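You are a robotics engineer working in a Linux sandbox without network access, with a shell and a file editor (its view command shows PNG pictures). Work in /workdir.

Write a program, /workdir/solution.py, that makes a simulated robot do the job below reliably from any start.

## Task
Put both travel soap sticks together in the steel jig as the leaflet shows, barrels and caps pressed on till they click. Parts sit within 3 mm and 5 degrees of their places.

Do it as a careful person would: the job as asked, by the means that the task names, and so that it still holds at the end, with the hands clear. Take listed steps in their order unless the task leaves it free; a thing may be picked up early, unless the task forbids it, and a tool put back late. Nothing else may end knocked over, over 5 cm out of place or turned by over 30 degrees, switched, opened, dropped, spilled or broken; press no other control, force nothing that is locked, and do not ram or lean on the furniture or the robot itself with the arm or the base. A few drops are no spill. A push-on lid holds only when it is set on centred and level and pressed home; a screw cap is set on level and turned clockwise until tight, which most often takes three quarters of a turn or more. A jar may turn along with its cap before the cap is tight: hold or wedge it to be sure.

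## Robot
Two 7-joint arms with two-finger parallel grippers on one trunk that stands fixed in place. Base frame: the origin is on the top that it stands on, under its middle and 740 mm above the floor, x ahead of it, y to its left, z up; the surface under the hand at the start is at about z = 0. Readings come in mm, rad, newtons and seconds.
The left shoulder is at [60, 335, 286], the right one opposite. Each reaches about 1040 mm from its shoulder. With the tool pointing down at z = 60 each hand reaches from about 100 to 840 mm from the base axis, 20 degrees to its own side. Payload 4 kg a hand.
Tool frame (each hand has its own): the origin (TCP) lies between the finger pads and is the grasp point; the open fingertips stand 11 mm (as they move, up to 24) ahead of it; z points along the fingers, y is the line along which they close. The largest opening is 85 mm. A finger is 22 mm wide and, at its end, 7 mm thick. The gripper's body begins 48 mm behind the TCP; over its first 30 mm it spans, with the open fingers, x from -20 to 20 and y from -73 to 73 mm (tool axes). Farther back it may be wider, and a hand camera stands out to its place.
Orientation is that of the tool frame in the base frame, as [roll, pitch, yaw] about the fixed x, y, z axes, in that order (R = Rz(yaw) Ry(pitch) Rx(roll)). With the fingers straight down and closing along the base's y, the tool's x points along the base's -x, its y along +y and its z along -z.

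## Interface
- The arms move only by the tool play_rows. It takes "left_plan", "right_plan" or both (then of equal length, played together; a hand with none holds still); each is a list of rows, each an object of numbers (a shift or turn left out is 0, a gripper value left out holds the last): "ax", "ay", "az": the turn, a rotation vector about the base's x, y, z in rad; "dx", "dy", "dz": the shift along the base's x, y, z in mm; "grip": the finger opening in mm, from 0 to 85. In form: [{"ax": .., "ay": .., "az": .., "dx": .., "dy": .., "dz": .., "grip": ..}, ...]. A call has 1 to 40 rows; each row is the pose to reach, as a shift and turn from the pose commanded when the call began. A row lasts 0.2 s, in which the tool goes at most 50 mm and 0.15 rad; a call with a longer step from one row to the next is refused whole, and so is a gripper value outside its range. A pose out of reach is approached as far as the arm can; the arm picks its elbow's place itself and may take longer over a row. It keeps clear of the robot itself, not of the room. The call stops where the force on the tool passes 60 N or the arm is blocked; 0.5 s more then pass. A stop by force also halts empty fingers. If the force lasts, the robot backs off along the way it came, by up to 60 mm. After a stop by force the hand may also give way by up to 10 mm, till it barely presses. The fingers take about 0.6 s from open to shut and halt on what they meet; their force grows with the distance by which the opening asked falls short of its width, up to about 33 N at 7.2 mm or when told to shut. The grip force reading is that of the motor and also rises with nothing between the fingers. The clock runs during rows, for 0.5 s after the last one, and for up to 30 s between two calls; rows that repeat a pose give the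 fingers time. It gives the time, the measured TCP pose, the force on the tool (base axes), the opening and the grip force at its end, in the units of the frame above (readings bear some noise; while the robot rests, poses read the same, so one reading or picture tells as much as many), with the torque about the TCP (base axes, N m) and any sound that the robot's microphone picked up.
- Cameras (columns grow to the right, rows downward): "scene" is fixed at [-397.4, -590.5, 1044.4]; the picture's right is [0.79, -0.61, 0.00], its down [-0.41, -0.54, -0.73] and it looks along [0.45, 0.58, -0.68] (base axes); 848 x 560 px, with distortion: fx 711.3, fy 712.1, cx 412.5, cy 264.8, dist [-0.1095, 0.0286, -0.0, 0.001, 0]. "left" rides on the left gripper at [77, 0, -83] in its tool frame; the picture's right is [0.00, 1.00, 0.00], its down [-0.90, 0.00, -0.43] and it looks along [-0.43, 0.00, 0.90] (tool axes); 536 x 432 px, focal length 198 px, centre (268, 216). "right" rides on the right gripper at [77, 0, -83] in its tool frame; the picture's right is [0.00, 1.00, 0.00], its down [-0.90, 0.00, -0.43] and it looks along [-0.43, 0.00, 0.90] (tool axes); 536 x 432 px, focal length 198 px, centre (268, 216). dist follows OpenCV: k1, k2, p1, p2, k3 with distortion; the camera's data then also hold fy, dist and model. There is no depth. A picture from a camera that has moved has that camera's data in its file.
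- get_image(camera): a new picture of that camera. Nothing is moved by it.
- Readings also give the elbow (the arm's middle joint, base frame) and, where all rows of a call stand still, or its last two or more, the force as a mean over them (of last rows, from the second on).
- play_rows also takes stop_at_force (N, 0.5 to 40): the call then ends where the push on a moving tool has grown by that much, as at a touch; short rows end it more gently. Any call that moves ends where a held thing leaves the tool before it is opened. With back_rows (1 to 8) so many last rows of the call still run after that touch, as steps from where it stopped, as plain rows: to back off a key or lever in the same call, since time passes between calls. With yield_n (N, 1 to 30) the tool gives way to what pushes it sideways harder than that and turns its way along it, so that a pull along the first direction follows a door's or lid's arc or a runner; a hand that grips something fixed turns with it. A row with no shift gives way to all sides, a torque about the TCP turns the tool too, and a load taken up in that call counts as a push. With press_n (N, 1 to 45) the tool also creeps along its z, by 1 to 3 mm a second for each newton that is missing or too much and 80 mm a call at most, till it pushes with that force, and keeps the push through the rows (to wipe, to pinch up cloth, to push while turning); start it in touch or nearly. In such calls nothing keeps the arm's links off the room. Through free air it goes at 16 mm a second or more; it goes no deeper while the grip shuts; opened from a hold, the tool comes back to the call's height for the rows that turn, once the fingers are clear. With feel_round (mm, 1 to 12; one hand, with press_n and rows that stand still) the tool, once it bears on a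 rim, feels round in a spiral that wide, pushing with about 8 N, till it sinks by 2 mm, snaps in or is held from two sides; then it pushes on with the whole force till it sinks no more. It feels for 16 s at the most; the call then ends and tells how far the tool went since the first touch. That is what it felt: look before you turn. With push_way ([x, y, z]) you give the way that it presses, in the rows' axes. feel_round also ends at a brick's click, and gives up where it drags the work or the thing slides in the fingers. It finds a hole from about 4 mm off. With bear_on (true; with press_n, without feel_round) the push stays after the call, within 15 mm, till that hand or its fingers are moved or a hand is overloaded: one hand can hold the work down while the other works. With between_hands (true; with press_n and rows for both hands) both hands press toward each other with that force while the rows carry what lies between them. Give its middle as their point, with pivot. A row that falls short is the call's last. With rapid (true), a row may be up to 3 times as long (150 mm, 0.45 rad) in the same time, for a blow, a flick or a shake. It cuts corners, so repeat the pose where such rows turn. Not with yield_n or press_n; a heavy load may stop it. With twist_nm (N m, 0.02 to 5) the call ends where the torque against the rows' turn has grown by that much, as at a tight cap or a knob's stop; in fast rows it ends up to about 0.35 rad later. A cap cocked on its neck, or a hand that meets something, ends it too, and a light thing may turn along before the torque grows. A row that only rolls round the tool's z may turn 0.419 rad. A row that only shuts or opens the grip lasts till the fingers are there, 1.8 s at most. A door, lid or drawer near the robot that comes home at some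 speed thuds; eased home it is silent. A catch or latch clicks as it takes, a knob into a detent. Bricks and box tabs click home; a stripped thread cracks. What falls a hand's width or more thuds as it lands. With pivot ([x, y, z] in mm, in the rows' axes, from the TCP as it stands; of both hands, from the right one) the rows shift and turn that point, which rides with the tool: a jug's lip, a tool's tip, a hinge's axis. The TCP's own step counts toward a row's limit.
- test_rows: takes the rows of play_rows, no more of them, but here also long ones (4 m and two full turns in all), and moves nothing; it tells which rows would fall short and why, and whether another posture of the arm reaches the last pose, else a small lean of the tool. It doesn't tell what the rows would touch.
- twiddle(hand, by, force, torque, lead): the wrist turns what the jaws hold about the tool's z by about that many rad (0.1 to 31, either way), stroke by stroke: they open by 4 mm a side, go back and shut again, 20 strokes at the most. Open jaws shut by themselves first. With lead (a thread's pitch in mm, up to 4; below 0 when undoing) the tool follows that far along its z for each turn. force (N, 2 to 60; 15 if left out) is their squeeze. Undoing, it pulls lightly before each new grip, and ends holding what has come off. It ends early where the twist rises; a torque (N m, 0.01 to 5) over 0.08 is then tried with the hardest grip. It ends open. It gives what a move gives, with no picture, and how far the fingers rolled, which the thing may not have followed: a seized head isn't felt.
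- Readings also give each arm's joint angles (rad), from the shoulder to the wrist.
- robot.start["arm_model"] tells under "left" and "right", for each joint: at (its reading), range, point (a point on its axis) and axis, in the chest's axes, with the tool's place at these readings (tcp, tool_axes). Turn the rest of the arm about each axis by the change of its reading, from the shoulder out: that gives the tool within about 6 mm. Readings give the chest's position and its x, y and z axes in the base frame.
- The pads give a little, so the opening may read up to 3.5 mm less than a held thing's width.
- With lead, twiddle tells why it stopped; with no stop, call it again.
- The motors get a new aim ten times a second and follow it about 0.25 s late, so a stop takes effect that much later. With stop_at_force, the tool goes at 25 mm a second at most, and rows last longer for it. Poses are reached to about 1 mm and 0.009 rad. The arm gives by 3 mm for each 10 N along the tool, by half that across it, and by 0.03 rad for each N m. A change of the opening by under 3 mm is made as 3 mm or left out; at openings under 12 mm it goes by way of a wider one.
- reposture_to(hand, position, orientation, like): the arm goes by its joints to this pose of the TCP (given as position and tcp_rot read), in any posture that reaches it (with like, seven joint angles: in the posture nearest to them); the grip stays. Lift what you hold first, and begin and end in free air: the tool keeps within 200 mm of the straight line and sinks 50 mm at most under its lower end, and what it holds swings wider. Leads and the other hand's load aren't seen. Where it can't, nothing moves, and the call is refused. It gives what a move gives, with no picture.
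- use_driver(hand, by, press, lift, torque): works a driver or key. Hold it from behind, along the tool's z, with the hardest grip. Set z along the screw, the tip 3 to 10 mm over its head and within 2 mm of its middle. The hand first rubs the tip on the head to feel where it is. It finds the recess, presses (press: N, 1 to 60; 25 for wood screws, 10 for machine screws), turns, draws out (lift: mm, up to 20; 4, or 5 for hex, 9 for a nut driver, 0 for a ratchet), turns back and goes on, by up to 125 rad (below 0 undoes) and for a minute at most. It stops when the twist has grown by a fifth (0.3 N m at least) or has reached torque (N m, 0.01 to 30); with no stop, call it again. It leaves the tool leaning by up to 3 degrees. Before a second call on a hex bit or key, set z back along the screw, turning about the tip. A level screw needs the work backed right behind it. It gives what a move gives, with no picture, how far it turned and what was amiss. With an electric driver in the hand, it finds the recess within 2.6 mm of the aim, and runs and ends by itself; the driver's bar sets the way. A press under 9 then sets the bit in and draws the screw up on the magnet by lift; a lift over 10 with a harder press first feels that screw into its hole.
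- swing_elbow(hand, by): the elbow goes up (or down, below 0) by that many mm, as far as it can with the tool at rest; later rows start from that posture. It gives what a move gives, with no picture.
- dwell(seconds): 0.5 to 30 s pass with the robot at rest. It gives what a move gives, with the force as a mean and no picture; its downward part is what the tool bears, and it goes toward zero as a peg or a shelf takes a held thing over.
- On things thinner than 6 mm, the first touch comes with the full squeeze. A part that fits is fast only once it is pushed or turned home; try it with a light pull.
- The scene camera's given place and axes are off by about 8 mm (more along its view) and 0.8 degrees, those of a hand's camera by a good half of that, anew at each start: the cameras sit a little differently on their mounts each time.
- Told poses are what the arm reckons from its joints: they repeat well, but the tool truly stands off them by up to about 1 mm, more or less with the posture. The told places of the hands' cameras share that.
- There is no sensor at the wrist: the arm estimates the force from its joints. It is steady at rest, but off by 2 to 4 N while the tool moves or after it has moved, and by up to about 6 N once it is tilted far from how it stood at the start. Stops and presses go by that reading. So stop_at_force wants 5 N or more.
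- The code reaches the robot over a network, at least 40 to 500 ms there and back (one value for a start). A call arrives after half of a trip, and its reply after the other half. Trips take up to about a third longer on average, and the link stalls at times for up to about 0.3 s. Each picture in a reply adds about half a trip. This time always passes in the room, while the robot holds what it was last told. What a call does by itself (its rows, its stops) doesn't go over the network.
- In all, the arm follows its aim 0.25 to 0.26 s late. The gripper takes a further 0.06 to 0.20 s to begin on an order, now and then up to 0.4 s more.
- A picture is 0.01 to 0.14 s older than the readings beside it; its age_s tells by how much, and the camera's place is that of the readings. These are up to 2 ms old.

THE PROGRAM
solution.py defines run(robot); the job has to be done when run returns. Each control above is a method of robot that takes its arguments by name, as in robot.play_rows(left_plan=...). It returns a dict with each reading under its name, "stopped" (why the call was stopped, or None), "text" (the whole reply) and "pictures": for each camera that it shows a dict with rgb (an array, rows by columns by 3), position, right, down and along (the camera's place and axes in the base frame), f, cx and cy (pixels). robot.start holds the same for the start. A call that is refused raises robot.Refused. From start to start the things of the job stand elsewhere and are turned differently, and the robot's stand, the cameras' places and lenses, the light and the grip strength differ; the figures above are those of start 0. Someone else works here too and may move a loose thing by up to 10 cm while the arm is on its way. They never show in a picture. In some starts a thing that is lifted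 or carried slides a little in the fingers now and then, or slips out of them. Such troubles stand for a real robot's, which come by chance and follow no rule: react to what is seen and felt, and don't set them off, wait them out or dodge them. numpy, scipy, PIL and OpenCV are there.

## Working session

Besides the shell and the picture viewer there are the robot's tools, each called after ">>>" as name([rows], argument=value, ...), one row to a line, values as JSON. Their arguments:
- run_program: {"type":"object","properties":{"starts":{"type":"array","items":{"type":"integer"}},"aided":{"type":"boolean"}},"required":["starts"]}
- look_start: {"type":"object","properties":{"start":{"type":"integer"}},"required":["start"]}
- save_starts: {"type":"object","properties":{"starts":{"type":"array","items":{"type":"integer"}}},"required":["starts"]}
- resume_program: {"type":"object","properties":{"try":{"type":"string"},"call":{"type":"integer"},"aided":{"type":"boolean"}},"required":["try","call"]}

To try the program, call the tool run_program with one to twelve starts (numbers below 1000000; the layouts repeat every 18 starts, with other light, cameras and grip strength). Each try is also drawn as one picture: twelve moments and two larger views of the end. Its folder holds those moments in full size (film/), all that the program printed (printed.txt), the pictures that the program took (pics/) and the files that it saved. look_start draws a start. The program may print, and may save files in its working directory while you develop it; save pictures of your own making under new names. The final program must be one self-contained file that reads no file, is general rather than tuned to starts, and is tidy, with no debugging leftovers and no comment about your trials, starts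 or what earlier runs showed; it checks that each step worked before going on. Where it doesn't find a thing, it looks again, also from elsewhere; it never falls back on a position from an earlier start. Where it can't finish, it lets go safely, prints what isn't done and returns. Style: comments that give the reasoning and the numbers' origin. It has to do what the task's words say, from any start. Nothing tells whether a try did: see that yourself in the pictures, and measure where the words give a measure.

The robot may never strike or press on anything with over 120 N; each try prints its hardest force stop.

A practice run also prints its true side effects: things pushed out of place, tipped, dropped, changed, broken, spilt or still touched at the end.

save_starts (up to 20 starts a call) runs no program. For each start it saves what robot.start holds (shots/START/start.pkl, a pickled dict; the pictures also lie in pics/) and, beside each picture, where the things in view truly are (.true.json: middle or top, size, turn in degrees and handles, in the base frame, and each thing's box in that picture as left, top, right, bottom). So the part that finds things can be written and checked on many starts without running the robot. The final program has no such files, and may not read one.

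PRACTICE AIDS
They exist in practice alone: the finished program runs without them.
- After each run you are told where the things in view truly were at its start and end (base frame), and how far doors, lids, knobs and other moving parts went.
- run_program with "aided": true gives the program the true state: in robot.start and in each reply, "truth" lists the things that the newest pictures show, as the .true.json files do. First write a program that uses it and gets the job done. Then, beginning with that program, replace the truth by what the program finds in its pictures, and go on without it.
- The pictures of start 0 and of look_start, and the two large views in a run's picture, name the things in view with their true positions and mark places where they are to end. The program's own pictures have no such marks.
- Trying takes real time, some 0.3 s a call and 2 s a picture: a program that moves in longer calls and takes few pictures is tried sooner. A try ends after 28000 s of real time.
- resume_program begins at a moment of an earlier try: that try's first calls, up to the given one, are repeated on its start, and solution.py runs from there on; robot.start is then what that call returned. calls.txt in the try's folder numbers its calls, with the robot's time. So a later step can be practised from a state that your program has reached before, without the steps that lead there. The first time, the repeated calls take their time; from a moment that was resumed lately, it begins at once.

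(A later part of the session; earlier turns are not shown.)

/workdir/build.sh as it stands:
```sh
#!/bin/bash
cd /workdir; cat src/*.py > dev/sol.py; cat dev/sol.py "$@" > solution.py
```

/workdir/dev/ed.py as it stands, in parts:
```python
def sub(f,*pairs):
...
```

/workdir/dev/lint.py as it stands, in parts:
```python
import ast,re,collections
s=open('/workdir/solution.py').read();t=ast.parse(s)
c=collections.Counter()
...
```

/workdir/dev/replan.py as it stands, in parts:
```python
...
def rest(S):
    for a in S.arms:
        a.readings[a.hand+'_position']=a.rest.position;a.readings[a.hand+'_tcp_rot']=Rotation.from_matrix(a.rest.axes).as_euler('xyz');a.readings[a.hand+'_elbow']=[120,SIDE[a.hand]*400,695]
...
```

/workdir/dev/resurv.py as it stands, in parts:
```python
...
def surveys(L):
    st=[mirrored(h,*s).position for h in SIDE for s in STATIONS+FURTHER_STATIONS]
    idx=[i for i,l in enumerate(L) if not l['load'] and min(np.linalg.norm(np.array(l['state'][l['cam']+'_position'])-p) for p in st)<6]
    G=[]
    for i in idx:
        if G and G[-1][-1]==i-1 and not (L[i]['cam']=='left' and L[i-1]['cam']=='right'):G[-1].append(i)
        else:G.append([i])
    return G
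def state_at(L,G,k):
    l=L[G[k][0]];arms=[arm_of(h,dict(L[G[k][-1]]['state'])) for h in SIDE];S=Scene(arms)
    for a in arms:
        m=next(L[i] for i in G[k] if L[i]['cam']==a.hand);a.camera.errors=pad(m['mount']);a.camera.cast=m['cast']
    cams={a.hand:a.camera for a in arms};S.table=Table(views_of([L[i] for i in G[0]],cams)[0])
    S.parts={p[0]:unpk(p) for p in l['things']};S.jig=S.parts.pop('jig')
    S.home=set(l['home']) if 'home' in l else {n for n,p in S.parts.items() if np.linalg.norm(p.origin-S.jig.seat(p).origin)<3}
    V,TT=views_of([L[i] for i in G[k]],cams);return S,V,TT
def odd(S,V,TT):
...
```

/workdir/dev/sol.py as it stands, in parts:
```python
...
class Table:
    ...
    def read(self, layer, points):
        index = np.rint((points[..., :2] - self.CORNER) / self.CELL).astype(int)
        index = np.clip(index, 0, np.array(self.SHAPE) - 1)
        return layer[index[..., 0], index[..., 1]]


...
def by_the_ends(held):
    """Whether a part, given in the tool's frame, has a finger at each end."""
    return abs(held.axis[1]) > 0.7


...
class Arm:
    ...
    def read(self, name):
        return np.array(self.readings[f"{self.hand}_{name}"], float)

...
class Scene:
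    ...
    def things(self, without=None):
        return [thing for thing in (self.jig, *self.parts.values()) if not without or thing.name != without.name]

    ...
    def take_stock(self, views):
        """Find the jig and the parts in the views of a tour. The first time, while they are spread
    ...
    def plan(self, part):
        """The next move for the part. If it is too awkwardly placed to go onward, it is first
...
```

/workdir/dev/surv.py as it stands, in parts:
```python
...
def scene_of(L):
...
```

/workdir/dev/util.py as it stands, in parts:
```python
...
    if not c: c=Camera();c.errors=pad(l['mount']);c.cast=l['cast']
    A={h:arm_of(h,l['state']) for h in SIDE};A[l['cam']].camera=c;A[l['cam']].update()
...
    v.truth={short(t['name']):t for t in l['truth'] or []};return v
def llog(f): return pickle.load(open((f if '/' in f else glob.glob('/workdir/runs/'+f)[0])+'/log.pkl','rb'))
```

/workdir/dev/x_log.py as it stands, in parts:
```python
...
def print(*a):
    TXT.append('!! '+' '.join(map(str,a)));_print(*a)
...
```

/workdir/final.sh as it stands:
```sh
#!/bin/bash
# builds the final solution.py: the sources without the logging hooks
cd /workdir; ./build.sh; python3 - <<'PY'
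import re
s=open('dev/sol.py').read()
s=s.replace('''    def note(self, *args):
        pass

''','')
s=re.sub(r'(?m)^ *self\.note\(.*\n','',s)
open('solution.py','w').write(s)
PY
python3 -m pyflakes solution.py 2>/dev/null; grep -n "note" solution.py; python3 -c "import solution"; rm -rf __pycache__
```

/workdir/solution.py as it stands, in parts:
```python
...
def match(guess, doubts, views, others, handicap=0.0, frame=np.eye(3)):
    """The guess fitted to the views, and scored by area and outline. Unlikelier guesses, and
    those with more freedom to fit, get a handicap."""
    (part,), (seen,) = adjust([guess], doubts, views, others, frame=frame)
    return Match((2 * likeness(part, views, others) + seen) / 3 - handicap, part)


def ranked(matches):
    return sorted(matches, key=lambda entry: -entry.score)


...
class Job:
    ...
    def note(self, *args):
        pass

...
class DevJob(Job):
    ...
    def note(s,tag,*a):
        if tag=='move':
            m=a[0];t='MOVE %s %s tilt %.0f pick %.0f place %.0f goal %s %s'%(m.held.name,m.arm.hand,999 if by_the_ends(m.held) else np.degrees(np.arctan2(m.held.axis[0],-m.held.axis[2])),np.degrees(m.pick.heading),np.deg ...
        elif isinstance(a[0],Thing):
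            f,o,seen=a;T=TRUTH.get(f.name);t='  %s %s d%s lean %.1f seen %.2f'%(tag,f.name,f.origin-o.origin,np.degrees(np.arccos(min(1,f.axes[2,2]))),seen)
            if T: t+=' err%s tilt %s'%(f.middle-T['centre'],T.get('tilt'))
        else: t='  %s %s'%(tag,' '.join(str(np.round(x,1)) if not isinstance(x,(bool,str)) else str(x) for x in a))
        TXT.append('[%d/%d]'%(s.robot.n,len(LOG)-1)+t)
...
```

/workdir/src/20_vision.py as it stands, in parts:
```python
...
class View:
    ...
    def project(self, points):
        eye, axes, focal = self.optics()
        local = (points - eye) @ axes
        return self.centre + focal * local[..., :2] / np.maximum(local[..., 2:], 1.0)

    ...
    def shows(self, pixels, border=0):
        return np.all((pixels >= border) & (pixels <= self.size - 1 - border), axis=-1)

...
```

View /workdir/runs/035_start3014/film.png

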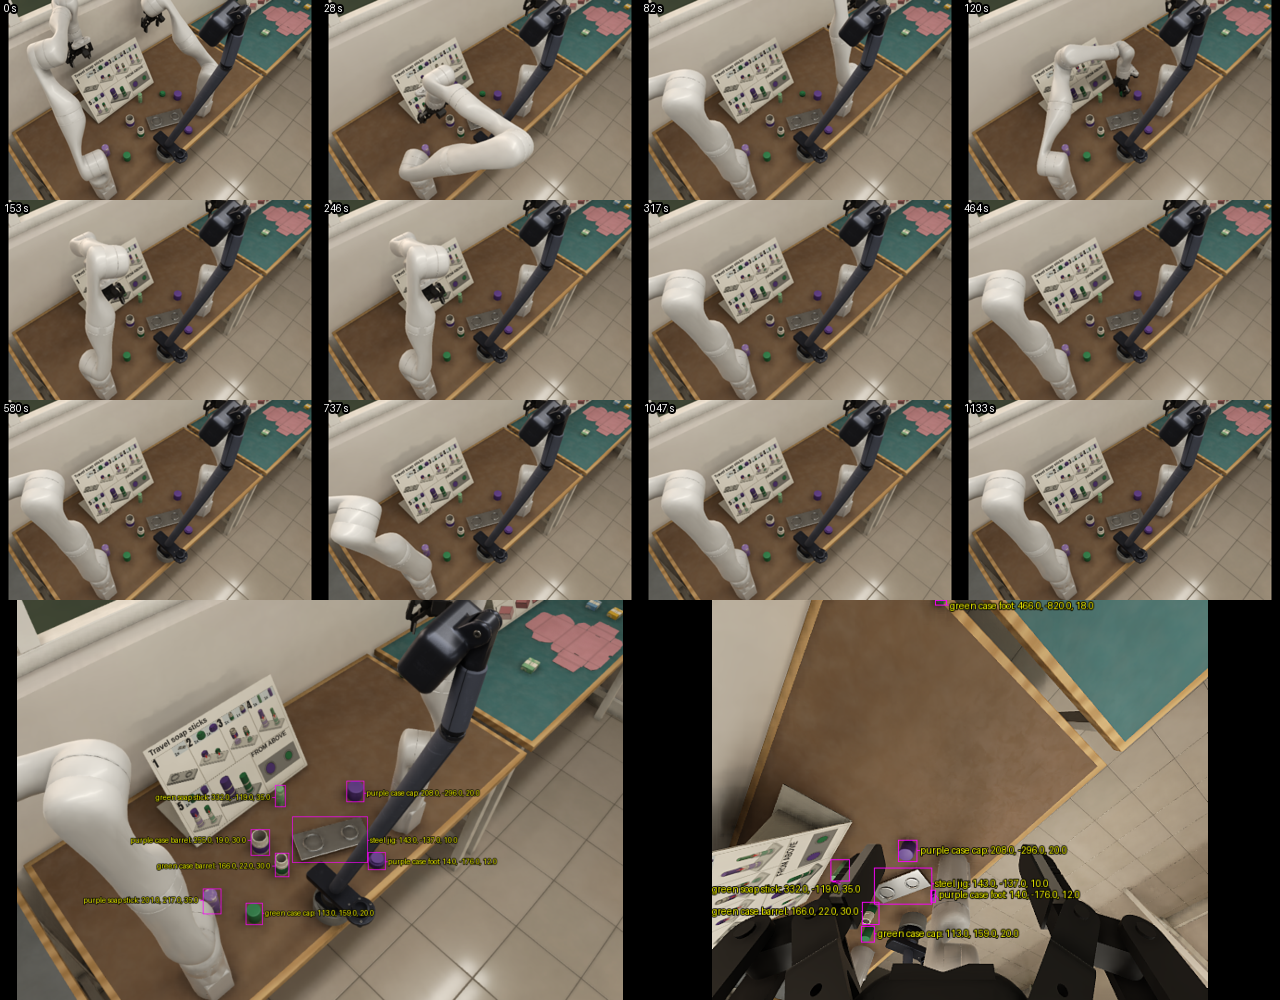

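```bash
cd /workdir && cat dev/util.py dev/surv.py dev/x_log.py dev/x_drop.py; ls runs/035_start3014/pics | wc -l
```

```text
import sys,pickle,glob,numpy as np,cv2
sys.path.insert(0,'/workdir/dev')
import sol; from sol import *; from mont import mont
np.set_printoptions(suppress=True,precision=2,linewidth=200)
AM=pickle.load(open('/workdir/shots/0/start.pkl','rb'))['arm_model']
def arm_of(h,state): return Arm(type('R',(),dict(start=dict(state,arm_model=AM))),h)
def pad(m): return np.r_[m,np.zeros(14-len(m))]
def short(n): return n.replace(' case','').replace(' soap','').replace('steel ','')
def things_of(truth):
    T={}
    for t in truth:
        n=short(t['name']);c=np.array(t['centre'])
        if n=='jig':T[n]=Jig([c[0],c[1],0],turn([0,0,np.radians(t['yaw'])]))
        elif n.split()[0] in COLOURS: T[n]=Part(*n.split()).at([c[0],c[1],t['foot_top_z'][0]])
    return T
def draw(view,items,centre=None,k=3,size=420):
    c=view.project(centre) if centre is not None else view.size/2
    sz=(size,size) if centre is not None else tuple(int(a) for a in view.size*k)
    M=np.array([[k,0,sz[0]/2-k*c[0]],[0,k,sz[1]/2-k*c[1]]])
    im=cv2.warpAffine(view.rgb.clip(0,255).astype('u1'),M,sz,flags=cv2.INTER_CUBIC)
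    for e,t in items:
        for P,col in((e.pixels,(255,255,0)),(view.project(t.origin+e.local@t.axes.T),(255,0,0))):
            for q in P@M[:,:2].T+M[:,2]: cv2.circle(im,(int(round(q[0])),int(round(q[1]))),1,col,-1)
    return im
def unpk(p):
    if p is None: return None
    n,o,a=p
    return Jig(o,a) if n=='jig' else Part(*n.split()).at(o,a)
def lview(l,c=None):
    if not c: c=Camera();c.errors=pad(l['mount']);c.cast=l['cast']
    A={h:arm_of(h,l['state']) for h in SIDE};A[l['cam']].camera=c;A[l['cam']].update()
    v=View(l['pic'],c,A[l['cam']].joints(),TRUNK+solids_of(A.values()));v.arm=A[l['cam']];v.things={p[0]:unpk(p) for p in l['things']};v.load=unpk(l['load'])
    v.truth={short(t['name']):t for t in l['truth'] or []};return v
def llog(f): return pickle.load(open((f if '/' in f else glob.glob('/workdir/runs/'+f)[0])+'/log.pkl','rb'))
from util import *
import time
def views_of(L,cams):
    V=[];TT={}
    for l in L:
        A={h:arm_of(h,l['state']) for h in SIDE}
        V.append(View(l['pic'],cams[l['cam']],A[l['cam']].joints(),TRUNK+solids_of(A.values())));TT.update({short(t['name']):t for t in l['truth'] or []})
    return V,TT
def scene_of(L):
    arms=[arm_of(h,L[0]['state']) for h in SIDE];S=Scene(arms);V,TT=views_of(L,{a.hand:a.camera for a in arms});return S,V,TT
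def report(S,V,TT):
    out=[]
    for p in [S.jig]+PARTS:
        f=S.parts.get(p.name) if p.name!='jig' else p
        if not f: out.append(p.name+' MISSING');continue
        e=np.linalg.norm((f.middle-TT[p.name]['centre'])[:2]) if p.name in TT else -1
        if p.name=='jig': out.append('jig %.1f %.1f'%(e,np.degrees(wrap(np.arctan2(f.axes[1,0],f.axes[0,0])-np.radians(TT['jig']['yaw'])))));continue
        _,(se,)=adjust([f],SLIDING,V,S.things(f),(2,))
        out.append('%s%s %.1f %.2f/%.2f%s'%(p.colour[0],p.kind[0],e,likeness(f,V,S.things(f)),se,'' if f.axis[2]>.99 else ' z%.1f'%f.axis[2]))
    return ' | '.join(out)
if __name__=='__main__':
  for f in sys.argv[1:]:
    S,V,TT=scene_of(llog(f)[:10]);t0=time.time()
    try: S.take_stock(V)
    except Trouble as t: print(f,t);continue
    print(f[5:],round(time.time()-t0),report(S,V,TT),flush=True)

import pickle,traceback
np.set_printoptions(suppress=True,precision=1,linewidth=200)
LOG=[];TXT=[];TRUTH={}
def _short(n): return n.replace(' case','').replace(' soap','').replace('steel ','')
class Rec:
    def __init__(s,r): s.r=r;s.start=r.start;s.Refused=r.Refused;s.n=0
    def __getattr__(s,name):
        def f(**k):
            try: r=getattr(s.r,name)(**k);s.n+=1
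            except s.Refused as e: TXT.append('  #%d REFUSED %s %s'%(s.n,name,str(e)[:150]));raise
            if name=='get_image':
                s.last=r
                for t in r.get('truth') or []: TRUTH[_short(t['name'])]=t
            else:
                ex=[l for l in r['text'].split('\n') if l.startswith('heard') or 'fall short' in l or 'fell short' in l]
                if ex or (r.get('stopped') and 'as much as' not in r['stopped']): TXT.append('  #%d %s %s %s'%(s.n,name,r.get('stopped'),[e[:170] for e in ex]))
            return r
        return f
class DevJob(Job):
    def look(s,arm):
        v=_Job.look(s,arm);r=s.robot.last
        pk=lambda t:(t.name,t.origin,t.axes)
        LOG.append(dict(cam=arm.hand,n=s.robot.n,pic=r['pictures'][arm.hand],truth=r.get('truth'),mount=arm.camera.errors.copy(),cast=arm.camera.cast,
            things=[pk(t) for t in s.scene.things() if t],home=list(s.scene.home),load=pk(arm.load) if arm.held else None,
            state={k:v for k,v in arm.readings.items() if k not in('pictures','truth','text','arm_model')}))
        return v
    def note(s,tag,*a):
        if tag=='move':
            m=a[0];t='MOVE %s %s tilt %.0f pick %.0f place %.0f goal %s %s'%(m.held.name,m.arm.hand,999 if by_the_ends(m.held) else np.degrees(np.arctan2(m.held.axis[0],-m.held.axis[2])),np.degrees(m.pick.heading),np.degrees(m.place.heading),m.goal.origin,m.goal.axis)
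        elif isinstance(a[0],Thing):
            f,o,seen=a;T=TRUTH.get(f.name);t='  %s %s d%s lean %.1f seen %.2f'%(tag,f.name,f.origin-o.origin,np.degrees(np.arccos(min(1,f.axes[2,2]))),seen)
            if T: t+=' err%s tilt %s'%(f.middle-T['centre'],T.get('tilt'))
        else: t='  %s %s'%(tag,' '.join(str(np.round(x,1)) if not isinstance(x,(bool,str)) else str(x) for x in a))
        TXT.append('[%d/%d]'%(s.robot.n,len(LOG)-1)+t)
_print=print
def print(*a):
    TXT.append('!! '+' '.join(map(str,a)));_print(*a)
_run=run;_Job=Job;Job=DevJob
def run(robot):
    try: _run(Rec(robot))
    except Exception: print(traceback.format_exc()[-400:])
    pickle.dump(LOG,open('log.pkl','wb'));open('notes.txt','w').write('\n'.join(TXT)+'\n')


# stress test: lets go of carried parts on the way to the jig
_rng=None
class DropJob(DevJob):
    dropped=set()
    def bring(s,arm,goal,heading):
        global _rng
        _rng=_rng or np.random.default_rng(int(s.robot.start['pictures']['left']['rgb'].sum()))
        if s.scene.jig.covers(goal.origin) and goal.name not in s.dropped and _rng.random()<0.5:
            s.dropped.add(goal.name)
            way=s.way(arm,arm.held,goal,heading)
            path=s.scene.route(arm,[],way,arm.opening,arm.held,MARGIN-LEEWAY)
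            if path:
                poses=subdivided([arm.pose]+path,18,0.075,lambda s:s*s*(3-2*s))+subdivided(way[:0:-1],15,0.05)
                near=[i for i,p in enumerate(poses) if apart(p.position,goal.origin)<150]
                i=max(_rng.choice(near)-1,0)
                if i>30: arm.go(poses[:i-20]);poses=poses[i-20:];i=20
                rows=arm.rows(poses[:i+4]);rows[i]['grip']=float(arm.opening+8)
                arm.held=None;arm.play(rows)
                raise Trouble('drop '+goal.colour[0]+goal.kind[0])
        return _Job.bring(s,arm,goal,heading)
Job=DropJob
def print(*a):
    t=' '.join(map(str,a));TXT.append('!! '+t)
    if 'Setback' not in t:_print(t[:400] if 'Both' not in t else 'OK')
306
```

```bash
cd /workdir && export OMP_NUM_THREADS=1 OPENBLAS_NUM_THREADS=1 && cat > /tmp/a.py <<'E'
import sys;sys.path.insert(0,'/workdir/dev')
from resurv import *
L=llog('035_start3014');G=surveys(L);print([len(g) for g in G])
ims=[]
for i in G[3]:
    v=lview(L[i]);T=v.truth.get('green foot')
    p=v.project(np.array([466,-820,18.]))
    print(i,L[i]['cam'],v.shows(p),p,T)
    if L[i]['cam']=='right' and i-G[3][0] in (8,13,14,15): ims.append(v.rgb.astype('u1'))
cv2.imwrite('/tmp/o.png',np.vstack([np.hstack(ims[:2]),np.hstack(ims[2:])])[...,::-1])
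E
python3 /tmp/a.py
```

```text
[10, 10, 16, 16, 16, 16, 16, 16, 16, 16]
38 left False [900.65 310.1 ] {'name': 'green case foot', 'centre': [466.0, -820.0, 18.0], 'size': [35.0, 35.0, 23.0], 'yaw': 110.0, 'tilt': 90, 'foot_top_z': [-7.0, 42.0]}
39 left False [863.46  47.4 ] {'name': 'green case foot', 'centre': [466.0, -820.0, 18.0], 'size': [35.0, 35.0, 23.0], 'yaw': 110.0, 'tilt': 90, 'foot_top_z': [-7.0, 42.0]}
40 left False [ -16.34 -722.35] {'name': 'green case foot', 'centre': [466.0, -820.0, 18.0], 'size': [35.0, 35.0, 23.0], 'yaw': 110.0, 'tilt': 90, 'foot_top_z': [-7.0, 42.0]}
41 left False [-270.22  351.67] {'name': 'green case foot', 'centre': [466.0, -820.0, 18.0], 'size': [35.0, 35.0, 23.0], 'yaw': 110.0, 'tilt': 90, 'foot_top_z': [-7.0, 42.0]}
42 left False [-165.26 -200.42] {'name': 'green case foot', 'centre': [466.0, -820.0, 18.0], 'size': [35.0, 35.0, 23.0], 'yaw': 110.0, 'tilt': 90, 'foot_top_z': [-7.0, 42.0]}
43 left False [ 695.42 -316.51] {'name': 'green case foot', 'centre': [466.0, -820.0, 18.0], 'size': [35.0, 35.0, 23.0], 'yaw': 110.0, 'tilt': 90, 'foot_top_z': [-7.0, 42.0]}
44 left False [605.03 397.4 ] {'name': 'green case foot', 'centre': [466.0, -820.0, 18.0], 'size': [35.0, 35.0, 23.0], 'yaw': 110.0, 'tilt': 90, 'foot_top_z': [-7.0, 42.0]}
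45 left False [-65.74 538.99] {'name': 'green case foot', 'centre': [466.0, -820.0, 18.0], 'size': [35.0, 35.0, 23.0], 'yaw': 110.0, 'tilt': 90, 'foot_top_z': [-7.0, 42.0]}
46 right True [446.44  50.85] {'name': 'green case foot', 'centre': [466.0, -820.0, 18.0], 'size': [35.0, 35.0, 23.0], 'yaw': 110.0, 'tilt': 90, 'foot_top_z': [-7.0, 42.0]}
47 right False [685.7   58.91] {'name': 'green case foot', 'centre': [466.0, -820.0, 18.0], 'size': [35.0, 35.0, 23.0], 'yaw': 110.0, 'tilt': 90, 'foot_top_z': [-7.0, 42.0]}
48 right False [388.98 629.65] {'name': 'green case foot', 'centre': [466.0, -820.0, 18.0], 'size': [35.0, 35.0, 23.0], 'yaw': 110.0, 'tilt': 90, 'foot_top_z': [-7.0, 42.0]}
49 right False [-137.66  393.5 ] {'name': 'green case foot', 'centre': [466.0, -820.0, 18.0], 'size': [35.0, 35.0, 23.0], 'yaw': 110.0, 'tilt': 90, 'foot_top_z': [-7.0, 42.0]}
50 right False [183.53 512.97] {'name': 'green case foot', 'centre': [466.0, -820.0, 18.0], 'size': [35.0, 35.0, 23.0], 'yaw': 110.0, 'tilt': 90, 'foot_top_z': [-7.0, 42.0]}
51 right True [457.23 357.58] {'name': 'green case foot', 'centre': [466.0, -820.0, 18.0], 'size': [35.0, 35.0, 23.0], 'yaw': 110.0, 'tilt': 90, 'foot_top_z': [-7.0, 42.0]}
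52 right True [414.86  53.38] {'name': 'green case foot', 'centre': [466.0, -820.0, 18.0], 'size': [35.0, 35.0, 23.0], 'yaw': 110.0, 'tilt': 90, 'foot_top_z': [-7.0, 42.0]}
53 right True [117.33 285.16] {'name': 'green case foot', 'centre': [466.0, -820.0, 18.0], 'size': [35.0, 35.0, 23.0], 'yaw': 110.0, 'tilt': 90, 'foot_top_z': [-7.0, 42.0]}
```

View /tmp/o.png

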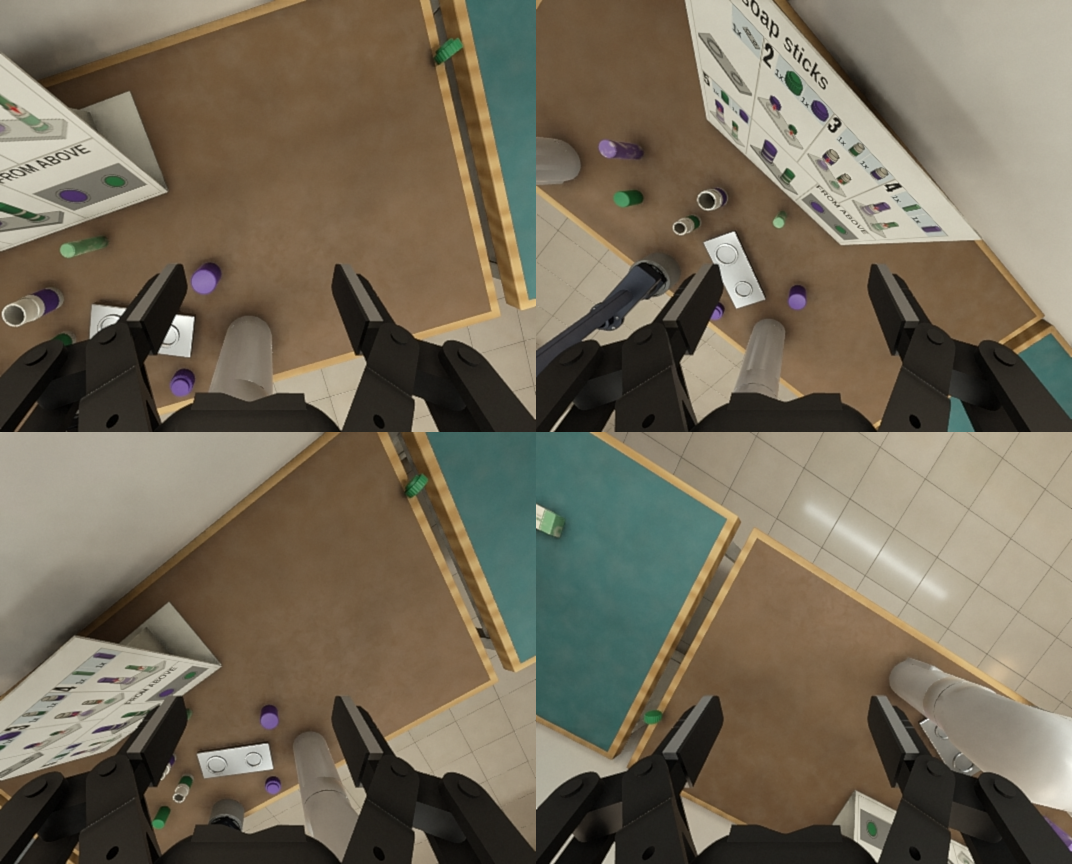

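```bash
cd /workdir && export OMP_NUM_THREADS=1 OPENBLAS_NUM_THREADS=1 && cat dev/ed.py && cat > /tmp/e.py <<'E'
import sys;sys.path.insert(0,'/workdir/dev')
from ed import sub
sub('20',('''    """The stretch of table that is searched: from its near edge to well beyond both arms."""
    return (points[..., 0] > -130) & (points[..., 0] < 560) & (np.abs(points[..., 1]) < 640)''',
'''    """The stretch that is searched: from the table's near edge to as far as the arms can fetch things."""
    return (points[..., 0] > -130) & (points[..., 0] < 660) & (np.abs(points[..., 1]) < 880)'''))
E
python3 /tmp/e.py && ./build.sh dev/x_log.py && cat > /tmp/a.py <<'E'
import sys;sys.path.insert(0,'/workdir/dev')
from resurv import *
L=llog('035_start3014');G=surveys(L)
for k in (1,3):
    S,V,TT=state_at(L,G,k);S.take_stock(V);print(k,odd(S,V,TT))
    print(S.table.read(S.table.inland,np.array([466,-820,18.])))
    p=S.parts.get('green foot')
    if p:
        print(p.middle,p.axis)
        for a in S.arms:
            a.can_follow=lambda path:True
            a.position=a.rest.position;a.axes=a.rest.axes
        t=time.time();m=S.plan(p);print(time.time()-t,m and (m.arm.hand,m.pick,m.goal.middle,m.goal.axis,by_the_ends(m.held)))
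cv2.imwrite('/tmp/o.png',np.vstack([S.table.bare*255,S.table.heights.clip(0,255)]).astype('u1'))
E
python3 /tmp/a.py
```

```text
def sub(f,*pairs):
    import glob
    p=glob.glob('/workdir/src/'+f+'*')[0] if '/' not in f else f;s=open(p).read()
    for pr in pairs:
        if len(pr)==2:
            a,b=pr;assert a in s,a;s=s.replace(a,b)
        else:
            a,e,b=pr;i=s.index(a);j=s.index(e,i+1) if e else len(s);s=s[:i]+b+s[j:]
    open(p,'w').write(s)
1 gf e2 90/90 s0.85
30.362799
[ 467.35 -820.86   17.3 ] [0.95 0.32 0.  ]
4.672380208969116 None
3 gf WRONG e4 90/90 s0.76
28.775198
[ 466.52 -824.28   17.3 ] [ 0.83 -0.55  0.  ]
4.297016143798828 None
```

View /tmp/o.png

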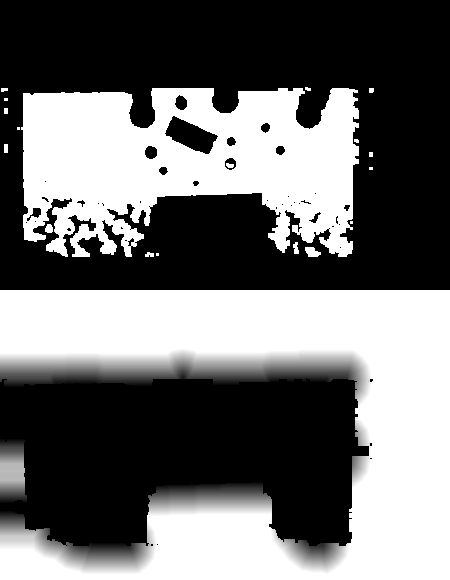

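```bash
cd /workdir && export OMP_NUM_THREADS=1 OPENBLAS_NUM_THREADS=1 && cat > dev/first.py <<'E'
from resurv import *
for f in sys.argv[1:]:
    L=llog(f);G=surveys(L)
    S,V,TT=scene_of([L[i] for i in G[0]])
    try: S.take_stock(V)
    except Trouble as t: print(f,t);continue
    e=np.linalg.norm((S.jig.middle-TT['jig']['centre'])[:2])
    o=odd(S,V,TT)
    print(f[5:],'jig %.1f'%e,o,flush=True)
E
ls -d runs/03[0235]_start* | wc -l
(python3 dev/first.py $(ls -d runs/03[03]_start*) > /tmp/f1.txt &
python3 dev/first.py $(ls -d runs/03[25]_start*) > /tmp/f2.txt; wait); cat /tmp/f1.txt /tmp/f2.txt | tr '\n' ';'
```

```text
42
030_start1019 jig 0.4 ;030_start2016 jig 1.0 ;030_start2017 jig 0.9 ;030_start2018 jig 1.7 ;030_start2019 jig 1.5 ;030_start2020 jig 0.6 ;030_start2021 jig 0.6 ;030_start2022 jig 0.4 ;030_start2023 jig 0.5 ;030_start2024 jig 0.2 ;030_start2030 jig 0.4 ;030_start2032 jig 2.2 ;033_start2018 jig 1.6 ;033_start2050 jig 0.3 ;033_start2052 jig 1.6 ;033_start2053 jig 1.4 ;033_start2057 jig 1.0 ;033_start2066 jig 0.2 ;032_start2018 jig 1.7 ;032_start2025 jig 1.7 ;032_start2026 jig 1.5 ;032_start2027 jig 0.6 ;032_start2028 jig 0.2 ;032_start2029 jig 1.1 ;032_start2031 jig 0.1 ;032_start2033 jig 0.4 ;032_start2034 jig 1.0 ;032_start2035 jig 1.2 ;032_start2039 jig 0.6 ;032_start2048 jig 1.2 ;035_start3006 jig 0.5 ;035_start3007 jig 0.3 ;035_start3008 jig 0.9 ;035_start3009 jig 1.0 ;035_start3010 jig 1.1 ;035_start3011 jig 0.9 ;035_start3012 jig 0.6 ;035_start3013 jig 0.5 ;035_start3014 jig 0.4 ;035_start3015 jig 0.9 ;035_start3016 jig 0.3 ;035_start3017 jig 0.6 ;
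```

```bash
cd /workdir && cat > /tmp/e.py <<'E'
import sys;sys.path.insert(0,'/workdir/dev')
from ed import sub
sub('70',('''        score, found = ranked(match(guess, doubts, [view], self.scene.things(), handicap, frame)
                              for guess, doubts, handicap in guesses)[0]
        self.note("held", found, load, score)
''','''        found = ranked(match(guess, doubts, [view], self.scene.things(), handicap, frame)
                       for guess, doubts, handicap in guesses)[0].part
        self.note("held", found, load, 0)
'''))
E
python3 /tmp/e.py; cat build.sh dev/lint.py; ./final.sh; python3 dev/lint.py; python3 - <<'E'
s=open('/workdir/solution.py').read()
import re
for m in re.finditer(r'\n\n\n\n+',s): print(repr(s[m.start()-80:m.end()+80]))
print(repr(s[-60:]))
E
```

```text
#!/bin/bash
cd /workdir; cat src/*.py > dev/sol.py; cat dev/sol.py "$@" > solution.py
import ast,re,collections
s=open('/workdir/solution.py').read();t=ast.parse(s)
c=collections.Counter()
for n in ast.walk(t):
    if isinstance(n,ast.Name) and isinstance(n.ctx,ast.Load):c[n.id]+=1
    if isinstance(n,ast.Attribute) and isinstance(n.ctx,ast.Load):c[n.attr]+=1
for n in ast.walk(t):
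    names=[n.name] if isinstance(n,(ast.FunctionDef,ast.ClassDef)) else [n.asname or n.name] if isinstance(n,ast.alias) else [n.id] if isinstance(n,ast.Name) else [n.attr] if isinstance(n,ast.Attribute) else []
    for k in names:
        if not c[k] and k[0]!='_':print('unused',k)
    if isinstance(n,ast.FunctionDef):
        used={m.id for m in ast.walk(n) if isinstance(m,ast.Name) and isinstance(m.ctx,ast.Load)}
        for k in [a.arg for a in n.args.args]+[m.id for m in ast.walk(n) if isinstance(m,ast.Name)]:
            if k not in used and k not in('self','_','cls'):print('local',n.name,k)
print('longest',sorted(map(len,s.split('\n')))[-8:],'lines',s.count('\n'),'4nl' if '\n\n\n\n' in s else '')
unused run
local outline eye
longest [110, 110, 111, 111, 113, 113, 113, 114] lines 1695 4nl
'n dict(zip(("dx", "dy", "dz", "ax", "ay", "az"), map(float, (*shift, *rotvec))))\n\n\n\n# ---------------------------------------------------------------------------\n# '
'p sticks are put together; barrels and caps clicked home.")\n'
```

```bash
cd /workdir && python3 - <<'E'
p='/workdir/src/40_motion.py'
s=open(p).read().rstrip('\n')+'\n\n'
open(p,'w').write(s)
E
./final.sh; python3 dev/lint.py; python3 - <<'E'
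s=open('/workdir/solution.py').read()
import re
for m in re.finditer(r'\n+# -{20}.*\n# [A-Z]',s): print(repr(s[m.start()-10:m.start()+6]))
E
cp solution.py dev/final_v2.py
```

```text
unused run
local outline eye
longest [110, 110, 111, 111, 113, 113, 113, 114] lines 1694 
't Rotation\n\n# --'
'116, -83))\n\n\n# -'
'try.score)\n\n\n# -'
's]), axis)\n\n\n# -'
'rotvec))))\n\n\n# -'
'yield path\n\n\n# -'
'0), None))\n\n\n# -'
```

>>> run_program(starts=[80010,80011,80012,80013,80014,80015,80016,80017,80018])

```text
start 80010: the program ran to its end; ended at 556 s after 242 calls; force stops 0; side effects: none; picture: runs/036_start80010/film.png
truly, at the start (base frame, mm): steel jig middle [113.0, 115.0, 10.0], turned 0.0 degrees; purple case foot middle [139.0, 427.0, 12.0], turned 64.0 degrees; purple soap stick middle [236.0, 10.0, 35.0], turned -55.0 degrees; green case foot middle [222.0, -121.0, 12.0], turned 158.0 degrees; green soap stick middle [58.0, -131.0, 35.0], turned 19.0 degrees; purple case barrel middle [131.0, 239.0, 30.0], turned -101.0 degrees; purple case cap middle [114.0, 2.0, 20.0], turned -1.0 degrees; green case barrel middle [305.0, 100.0, 30.0], turned 22.0 degrees; green case cap middle [297.0, 373.0, 20.0], turned 24.0 degrees; soap stick leaflet middle [487.0, 82.0, 133.0], turned -93.0 degrees
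truly, at the end (base frame, mm): steel jig middle [113.0, 115.0, 10.0], turned 0.0 degrees; purple case foot middle [61.0, 115.0, 26.0], turned 20.0 degrees; purple soap stick middle [61.0, 116.0, 72.0], turned -55.0 degrees; green case foot middle [165.0, 115.0, 26.0], turned 158.0 degrees; purple case barrel middle [61.0, 115.0, 61.0], turned -70.0 degrees; purple case cap middle [61.0, 115.0, 93.0], turned -1.0 degrees; green case barrel middle [165.0, 115.0, 61.0], turned 21.0 degrees; green case cap middle [165.0, 115.0, 93.0], turned -5.0 degrees
Both soap sticks are put together; barrels and caps clicked home.

start 80011: the program ran to its end; ended at 570 s after 249 calls; force stops 0; side effects: none; picture: runs/036_start80011/film.png
truly, at the start (base frame, mm): steel jig middle [65.0, 173.0, 10.0], turned -177.0 degrees; purple case foot middle [339.0, 34.0, 12.0], turned -38.0 degrees; purple soap stick middle [225.0, 230.0, 35.0], turned 85.0 degrees; green case foot middle [137.0, -86.0, 12.0], turned -160.0 degrees; green soap stick middle [273.0, -217.0, 35.0], turned -89.0 degrees; purple case barrel middle [212.0, -120.0, 30.0], turned -3.0 degrees; purple case cap middle [286.0, -147.0, 20.0], turned 33.0 degrees; green case barrel middle [10.0, -213.0, 30.0], turned 173.0 degrees; green case cap middle [249.0, -26.0, 20.0], turned 170.0 degrees; soap stick leaflet middle [516.0, -78.0, 133.0], turned -85.0 degrees
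truly, at the end (base frame, mm): steel jig middle [65.0, 173.0, 10.0], turned -177.0 degrees; purple case foot middle [117.0, 177.0, 26.0], turned -38.0 degrees; purple soap stick middle [116.0, 177.0, 72.0], turned 55.0 degrees; green case foot middle [13.0, 171.0, 26.0], turned -156.0 degrees; purple case barrel middle [117.0, 177.0, 61.0], turned -2.0 degrees; purple case cap middle [117.0, 177.0, 93.0], turned 32.0 degrees; green case barrel middle [13.0, 171.0, 61.0], turned 41.0 degrees; green case cap middle [13.0, 171.0, 93.0], turned 124.0 degrees
Both soap sticks are put together; barrels and caps clicked home.

start 80012: the program ran to its end; ended at 608 s after 296 calls; force stops 0; side effects: none; picture: runs/036_start80012/film.png
truly, at the start (base frame, mm): steel jig middle [171.0, -33.0, 10.0], turned -70.0 degrees; purple case foot middle [163.0, 237.0, 12.0], turned 87.0 degrees; purple soap stick middle [292.0, -11.0, 35.0], turned -50.0 degrees; green case foot middle [90.0, 116.0, 12.0], turned 6.0 degrees; purple case barrel middle [40.0, -95.0, 30.0], turned -11.0 degrees; purple case cap middle [170.0, -218.0, 20.0], turned 13.0 degrees; green case barrel middle [257.0, 193.0, 30.0], turned 58.0 degrees; green case cap middle [318.0, 268.0, 20.0], turned -123.0 degrees; soap stick leaflet middle [445.0, -36.0, 133.0], turned -94.0 degrees
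truly, at the end (base frame, mm): steel jig middle [171.0, -33.0, 10.0], turned -70.0 degrees; purple case foot middle [153.0, 16.0, 26.0], turned 39.0 degrees; green case foot middle [189.0, -83.0, 26.0], turned 6.0 degrees; purple case barrel middle [153.0, 16.0, 61.0], turned 33.0 degrees; purple case cap middle [153.0, 16.0, 93.0], turned 13.0 degrees; green case barrel middle [189.0, -83.0, 61.0], turned 60.0 degrees; green case cap middle [189.0, -83.0, 93.0], turned -121.0 degrees
Setback: the purple foot slipped out of the fingers.
Both soap sticks are put together; barrels and caps clicked home.

start 80013: the program ran to its end; ended at 539 s after 244 calls; force stops 0; side effects: none; picture: runs/036_start80013/film.png
truly, at the start (base frame, mm): steel jig middle [244.0, -38.0, 10.0], turned 29.0 degrees; purple case foot middle [40.0, 110.0, 12.0], turned -84.0 degrees; purple soap stick middle [74.0, 224.0, 35.0], turned 109.0 degrees; green case foot middle [255.0, -350.0, 12.0], turned 139.0 degrees; green soap stick middle [103.0, -113.0, 35.0], turned -90.0 degrees; purple case barrel middle [260.0, -178.0, 30.0], turned 79.0 degrees; purple case cap middle [53.0, -177.0, 20.0], turned 27.0 degrees; green case barrel middle [314.0, 263.0, 30.0], turned -6.0 degrees; green case cap middle [83.0, -14.0, 20.0], turned -165.0 degrees; soap stick leaflet middle [479.0, -104.0, 133.0], turned -92.0 degrees
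truly, at the end (base frame, mm): steel jig middle [244.0, -38.0, 10.0], turned 29.0 degrees; purple case foot middle [198.0, -63.0, 26.0], turned -84.0 degrees; green case foot middle [290.0, -13.0, 26.0], turned 138.0 degrees; purple case barrel middle [198.0, -63.0, 61.0], turned 79.0 degrees; purple case cap middle [198.0, -63.0, 93.0], turned 27.0 degrees; green case barrel middle [290.0, -13.0, 61.0], turned -7.0 degrees; green case cap middle [290.0, -13.0, 93.0], turned -165.0 degrees
Both soap sticks are put together; barrels and caps clicked home.

start 80014: the program ran to its end; ended at 621 s after 292 calls; force stops 0; side effects: none; picture: runs/036_start80014/film.png
truly, at the start (base frame, mm): steel jig middle [198.0, -50.0, 10.0], turned -90.0 degrees; purple case foot middle [76.0, -117.0, 12.0], turned -100.0 degrees; purple soap stick middle [78.0, 162.0, 35.0], turned 63.0 degrees; green case foot middle [111.0, -19.0, 12.0], turned 123.0 degrees; green soap stick middle [323.0, -238.0, 35.0], turned -72.0 degrees; purple case barrel middle [122.0, -235.0, 30.0], turned 93.0 degrees; purple case cap middle [320.0, -31.0, 20.0], turned -178.0 degrees; green case barrel middle [71.0, 55.0, 30.0], turned -93.0 degrees; green case cap middle [233.0, 143.0, 20.0], turned 165.0 degrees; soap stick leaflet middle [489.0, -122.0, 133.0], turned -82.0 degrees
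truly, at the end (base frame, mm): steel jig middle [198.0, -50.0, 10.0], turned -90.0 degrees; purple case foot middle [199.0, 2.0, 26.0], turned -99.0 degrees; green case foot middle [198.0, -102.0, 26.0], turned 123.0 degrees; purple case barrel middle [199.0, 2.0, 61.0], turned 93.0 degrees; purple case cap middle [199.0, 2.0, 93.0], turned -178.0 degrees; green case barrel middle [198.0, -101.0, 61.0], turned -93.0 degrees; green case cap middle [198.0, -101.0, 93.0], turned 165.0 degrees
Setback: the purple stick slipped out of the fingers.
Both soap sticks are put together; barrels and caps clicked home.

start 80015: the program ran to its end; ended at 635 s after 304 calls; force stops 0; side effects: none; picture: runs/036_start80015/film.png
truly, at the start (base frame, mm): steel jig middle [102.0, 50.0, 10.0], turned 90.0 degrees; purple case foot middle [145.0, -149.0, 12.0], turned 173.0 degrees; purple soap stick middle [208.0, -315.0, 35.0], turned 125.0 degrees; green case foot middle [71.0, 210.0, 12.0], turned -129.0 degrees; green soap stick middle [19.0, 80.0, 35.0], turned 155.0 degrees; purple case barrel middle [232.0, -34.0, 30.0], turned -158.0 degrees; purple case cap middle [270.0, 171.0, 20.0], turned 16.0 degrees; green case barrel middle [252.0, -110.0, 30.0], turned 74.0 degrees; green case cap middle [219.0, -243.0, 20.0], turned -39.0 degrees
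truly, at the end (base frame, mm): steel jig middle [102.0, 50.0, 10.0], turned 90.0 degrees; purple case foot middle [103.0, -2.0, 26.0], turned -67.0 degrees; green case foot middle [102.0, 102.0, 26.0], turned -84.0 degrees; purple case barrel middle [103.0, -2.0, 61.0], turned -104.0 degrees; purple case cap middle [103.0, -2.0, 93.0], turned -13.0 degrees; green case barrel middle [102.0, 102.0, 61.0], turned 74.0 degrees; green case cap middle [102.0, 102.0, 93.0], turned -39.0 degrees
Setback: the purple cap slipped out of the fingers.
Both soap sticks are put together; barrels and caps clicked home.

start 80016: the program ran to its end; ended at 493 s after 248 calls; force stops 0; side effects: none; picture: runs/036_start80016/film.png
truly, at the start (base frame, mm): steel jig middle [205.0, -38.0, 10.0], turned 39.0 degrees; purple case foot middle [125.0, -254.0, 12.0], turned 2.0 degrees; purple soap stick middle [229.0, -175.0, 35.0], turned -71.0 degrees; green case foot middle [143.0, 269.0, 12.0], turned 171.0 degrees; green soap stick middle [111.0, 132.0, 35.0], turned -156.0 degrees; purple case barrel middle [59.0, 226.0, 30.0], turned -146.0 degrees; purple case cap middle [288.0, 133.0, 20.0], turned -72.0 degrees; green case barrel middle [271.0, -254.0, 30.0], turned -70.0 degrees; green case cap middle [24.0, -229.0, 20.0], turned 152.0 degrees
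truly, at the end (base frame, mm): steel jig middle [205.0, -38.0, 10.0], turned 39.0 degrees; purple case foot middle [165.0, -70.0, 26.0], turned 2.0 degrees; purple soap stick middle [165.0, -70.0, 72.0], turned -71.0 degrees; green case foot middle [246.0, -6.0, 26.0], turned 172.0 degrees; purple case barrel middle [165.0, -70.0, 61.0], turned -101.0 degrees; purple case cap middle [165.0, -70.0, 93.0], turned -72.0 degrees; green case barrel middle [246.0, -6.0, 61.0], turned -70.0 degrees; green case cap middle [246.0, -6.0, 93.0], turned -118.0 degrees
Both soap sticks are put together; barrels and caps clicked home.

start 80017: the program ran to its end; ended at 690 s after 298 calls; force stops 0; side effects: none; picture: runs/036_start80017/film.png
truly, at the start (base frame, mm): steel jig middle [240.0, -79.0, 10.0], turned -109.0 degrees; purple case foot middle [95.0, 164.0, 12.0], turned -122.0 degrees; purple soap stick middle [88.0, 64.0, 35.0], turned -74.0 degrees; green case foot middle [79.0, -53.0, 12.0], turned 101.0 degrees; green soap stick middle [300.0, -345.0, 35.0], turned -127.0 degrees; purple case barrel middle [97.0, -223.0, 30.0], turned -170.0 degrees; purple case cap middle [183.0, -343.0, 20.0], turned 36.0 degrees; green case barrel middle [-12.0, 189.0, 30.0], turned -81.0 degrees; green case cap middle [187.0, 127.0, 20.0], turned -110.0 degrees; soap stick leaflet middle [504.0, 2.0, 133.0], turned -85.0 degrees
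truly, at the end (base frame, mm): steel jig middle [240.0, -79.0, 10.0], turned -109.0 degrees; purple case foot middle [257.0, -30.0, 26.0], turned -122.0 degrees; green case foot middle [223.0, -128.0, 26.0], turned 92.0 degrees; purple case barrel middle [257.0, -30.0, 61.0], turned -168.0 degrees; purple case cap middle [257.0, -30.0, 93.0], turned 20.0 degrees; green case barrel middle [223.0, -128.0, 61.0], turned -84.0 degrees; green case cap middle [223.0, -128.0, 93.0], turned -110.0 degrees
Setback: the green foot slipped out of the fingers.
Both soap sticks are put together; barrels and caps clicked home.

start 80018: the program ran to its end; ended at 880 s after 383 calls; force stops 0; side effects: none; picture: runs/036_start80018/film.png
truly, at the start (base frame, mm): steel jig middle [143.0, -137.0, 10.0], turned -115.0 degrees; purple case foot middle [14.0, -176.0, 12.0], turned 169.0 degrees; purple soap stick middle [201.0, 217.0, 35.0], turned 179.0 degrees; green case foot middle [282.0, -247.0, 12.0], turned 9.0 degrees; green soap stick middle [332.0, -119.0, 35.0], turned 123.0 degrees; purple case barrel middle [255.0, 19.0, 30.0], turned 156.0 degrees; purple case cap middle [208.0, -296.0, 20.0], turned -35.0 degrees; green case barrel middle [166.0, 22.0, 30.0], turned -69.0 degrees; green case cap middle [113.0, 159.0, 20.0], turned 98.0 degrees; soap stick leaflet middle [473.0, -61.0, 133.0], turned -88.0 degrees
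truly, at the end (base frame, mm): steel jig middle [143.0, -137.0, 10.0], turned -115.0 degrees; purple case foot middle [164.0, -90.0, 26.0], turned 168.0 degrees; green case foot middle [122.0, -184.0, 26.0], turned 69.0 degrees; purple case barrel middle [164.0, -90.0, 61.0], turned 155.0 degrees; purple case cap middle [164.0, -90.0, 93.0], turned -34.0 degrees; green case barrel middle [122.0, -184.0, 61.0], turned -114.0 degrees; green case cap middle [122.0, -184.0, 93.0], turned 173.0 degrees
Setback: the purple stick slipped out of the fingers.
Setback: the green cap is no longer where it was.
Both soap sticks are put together; barrels and caps clicked home.
```

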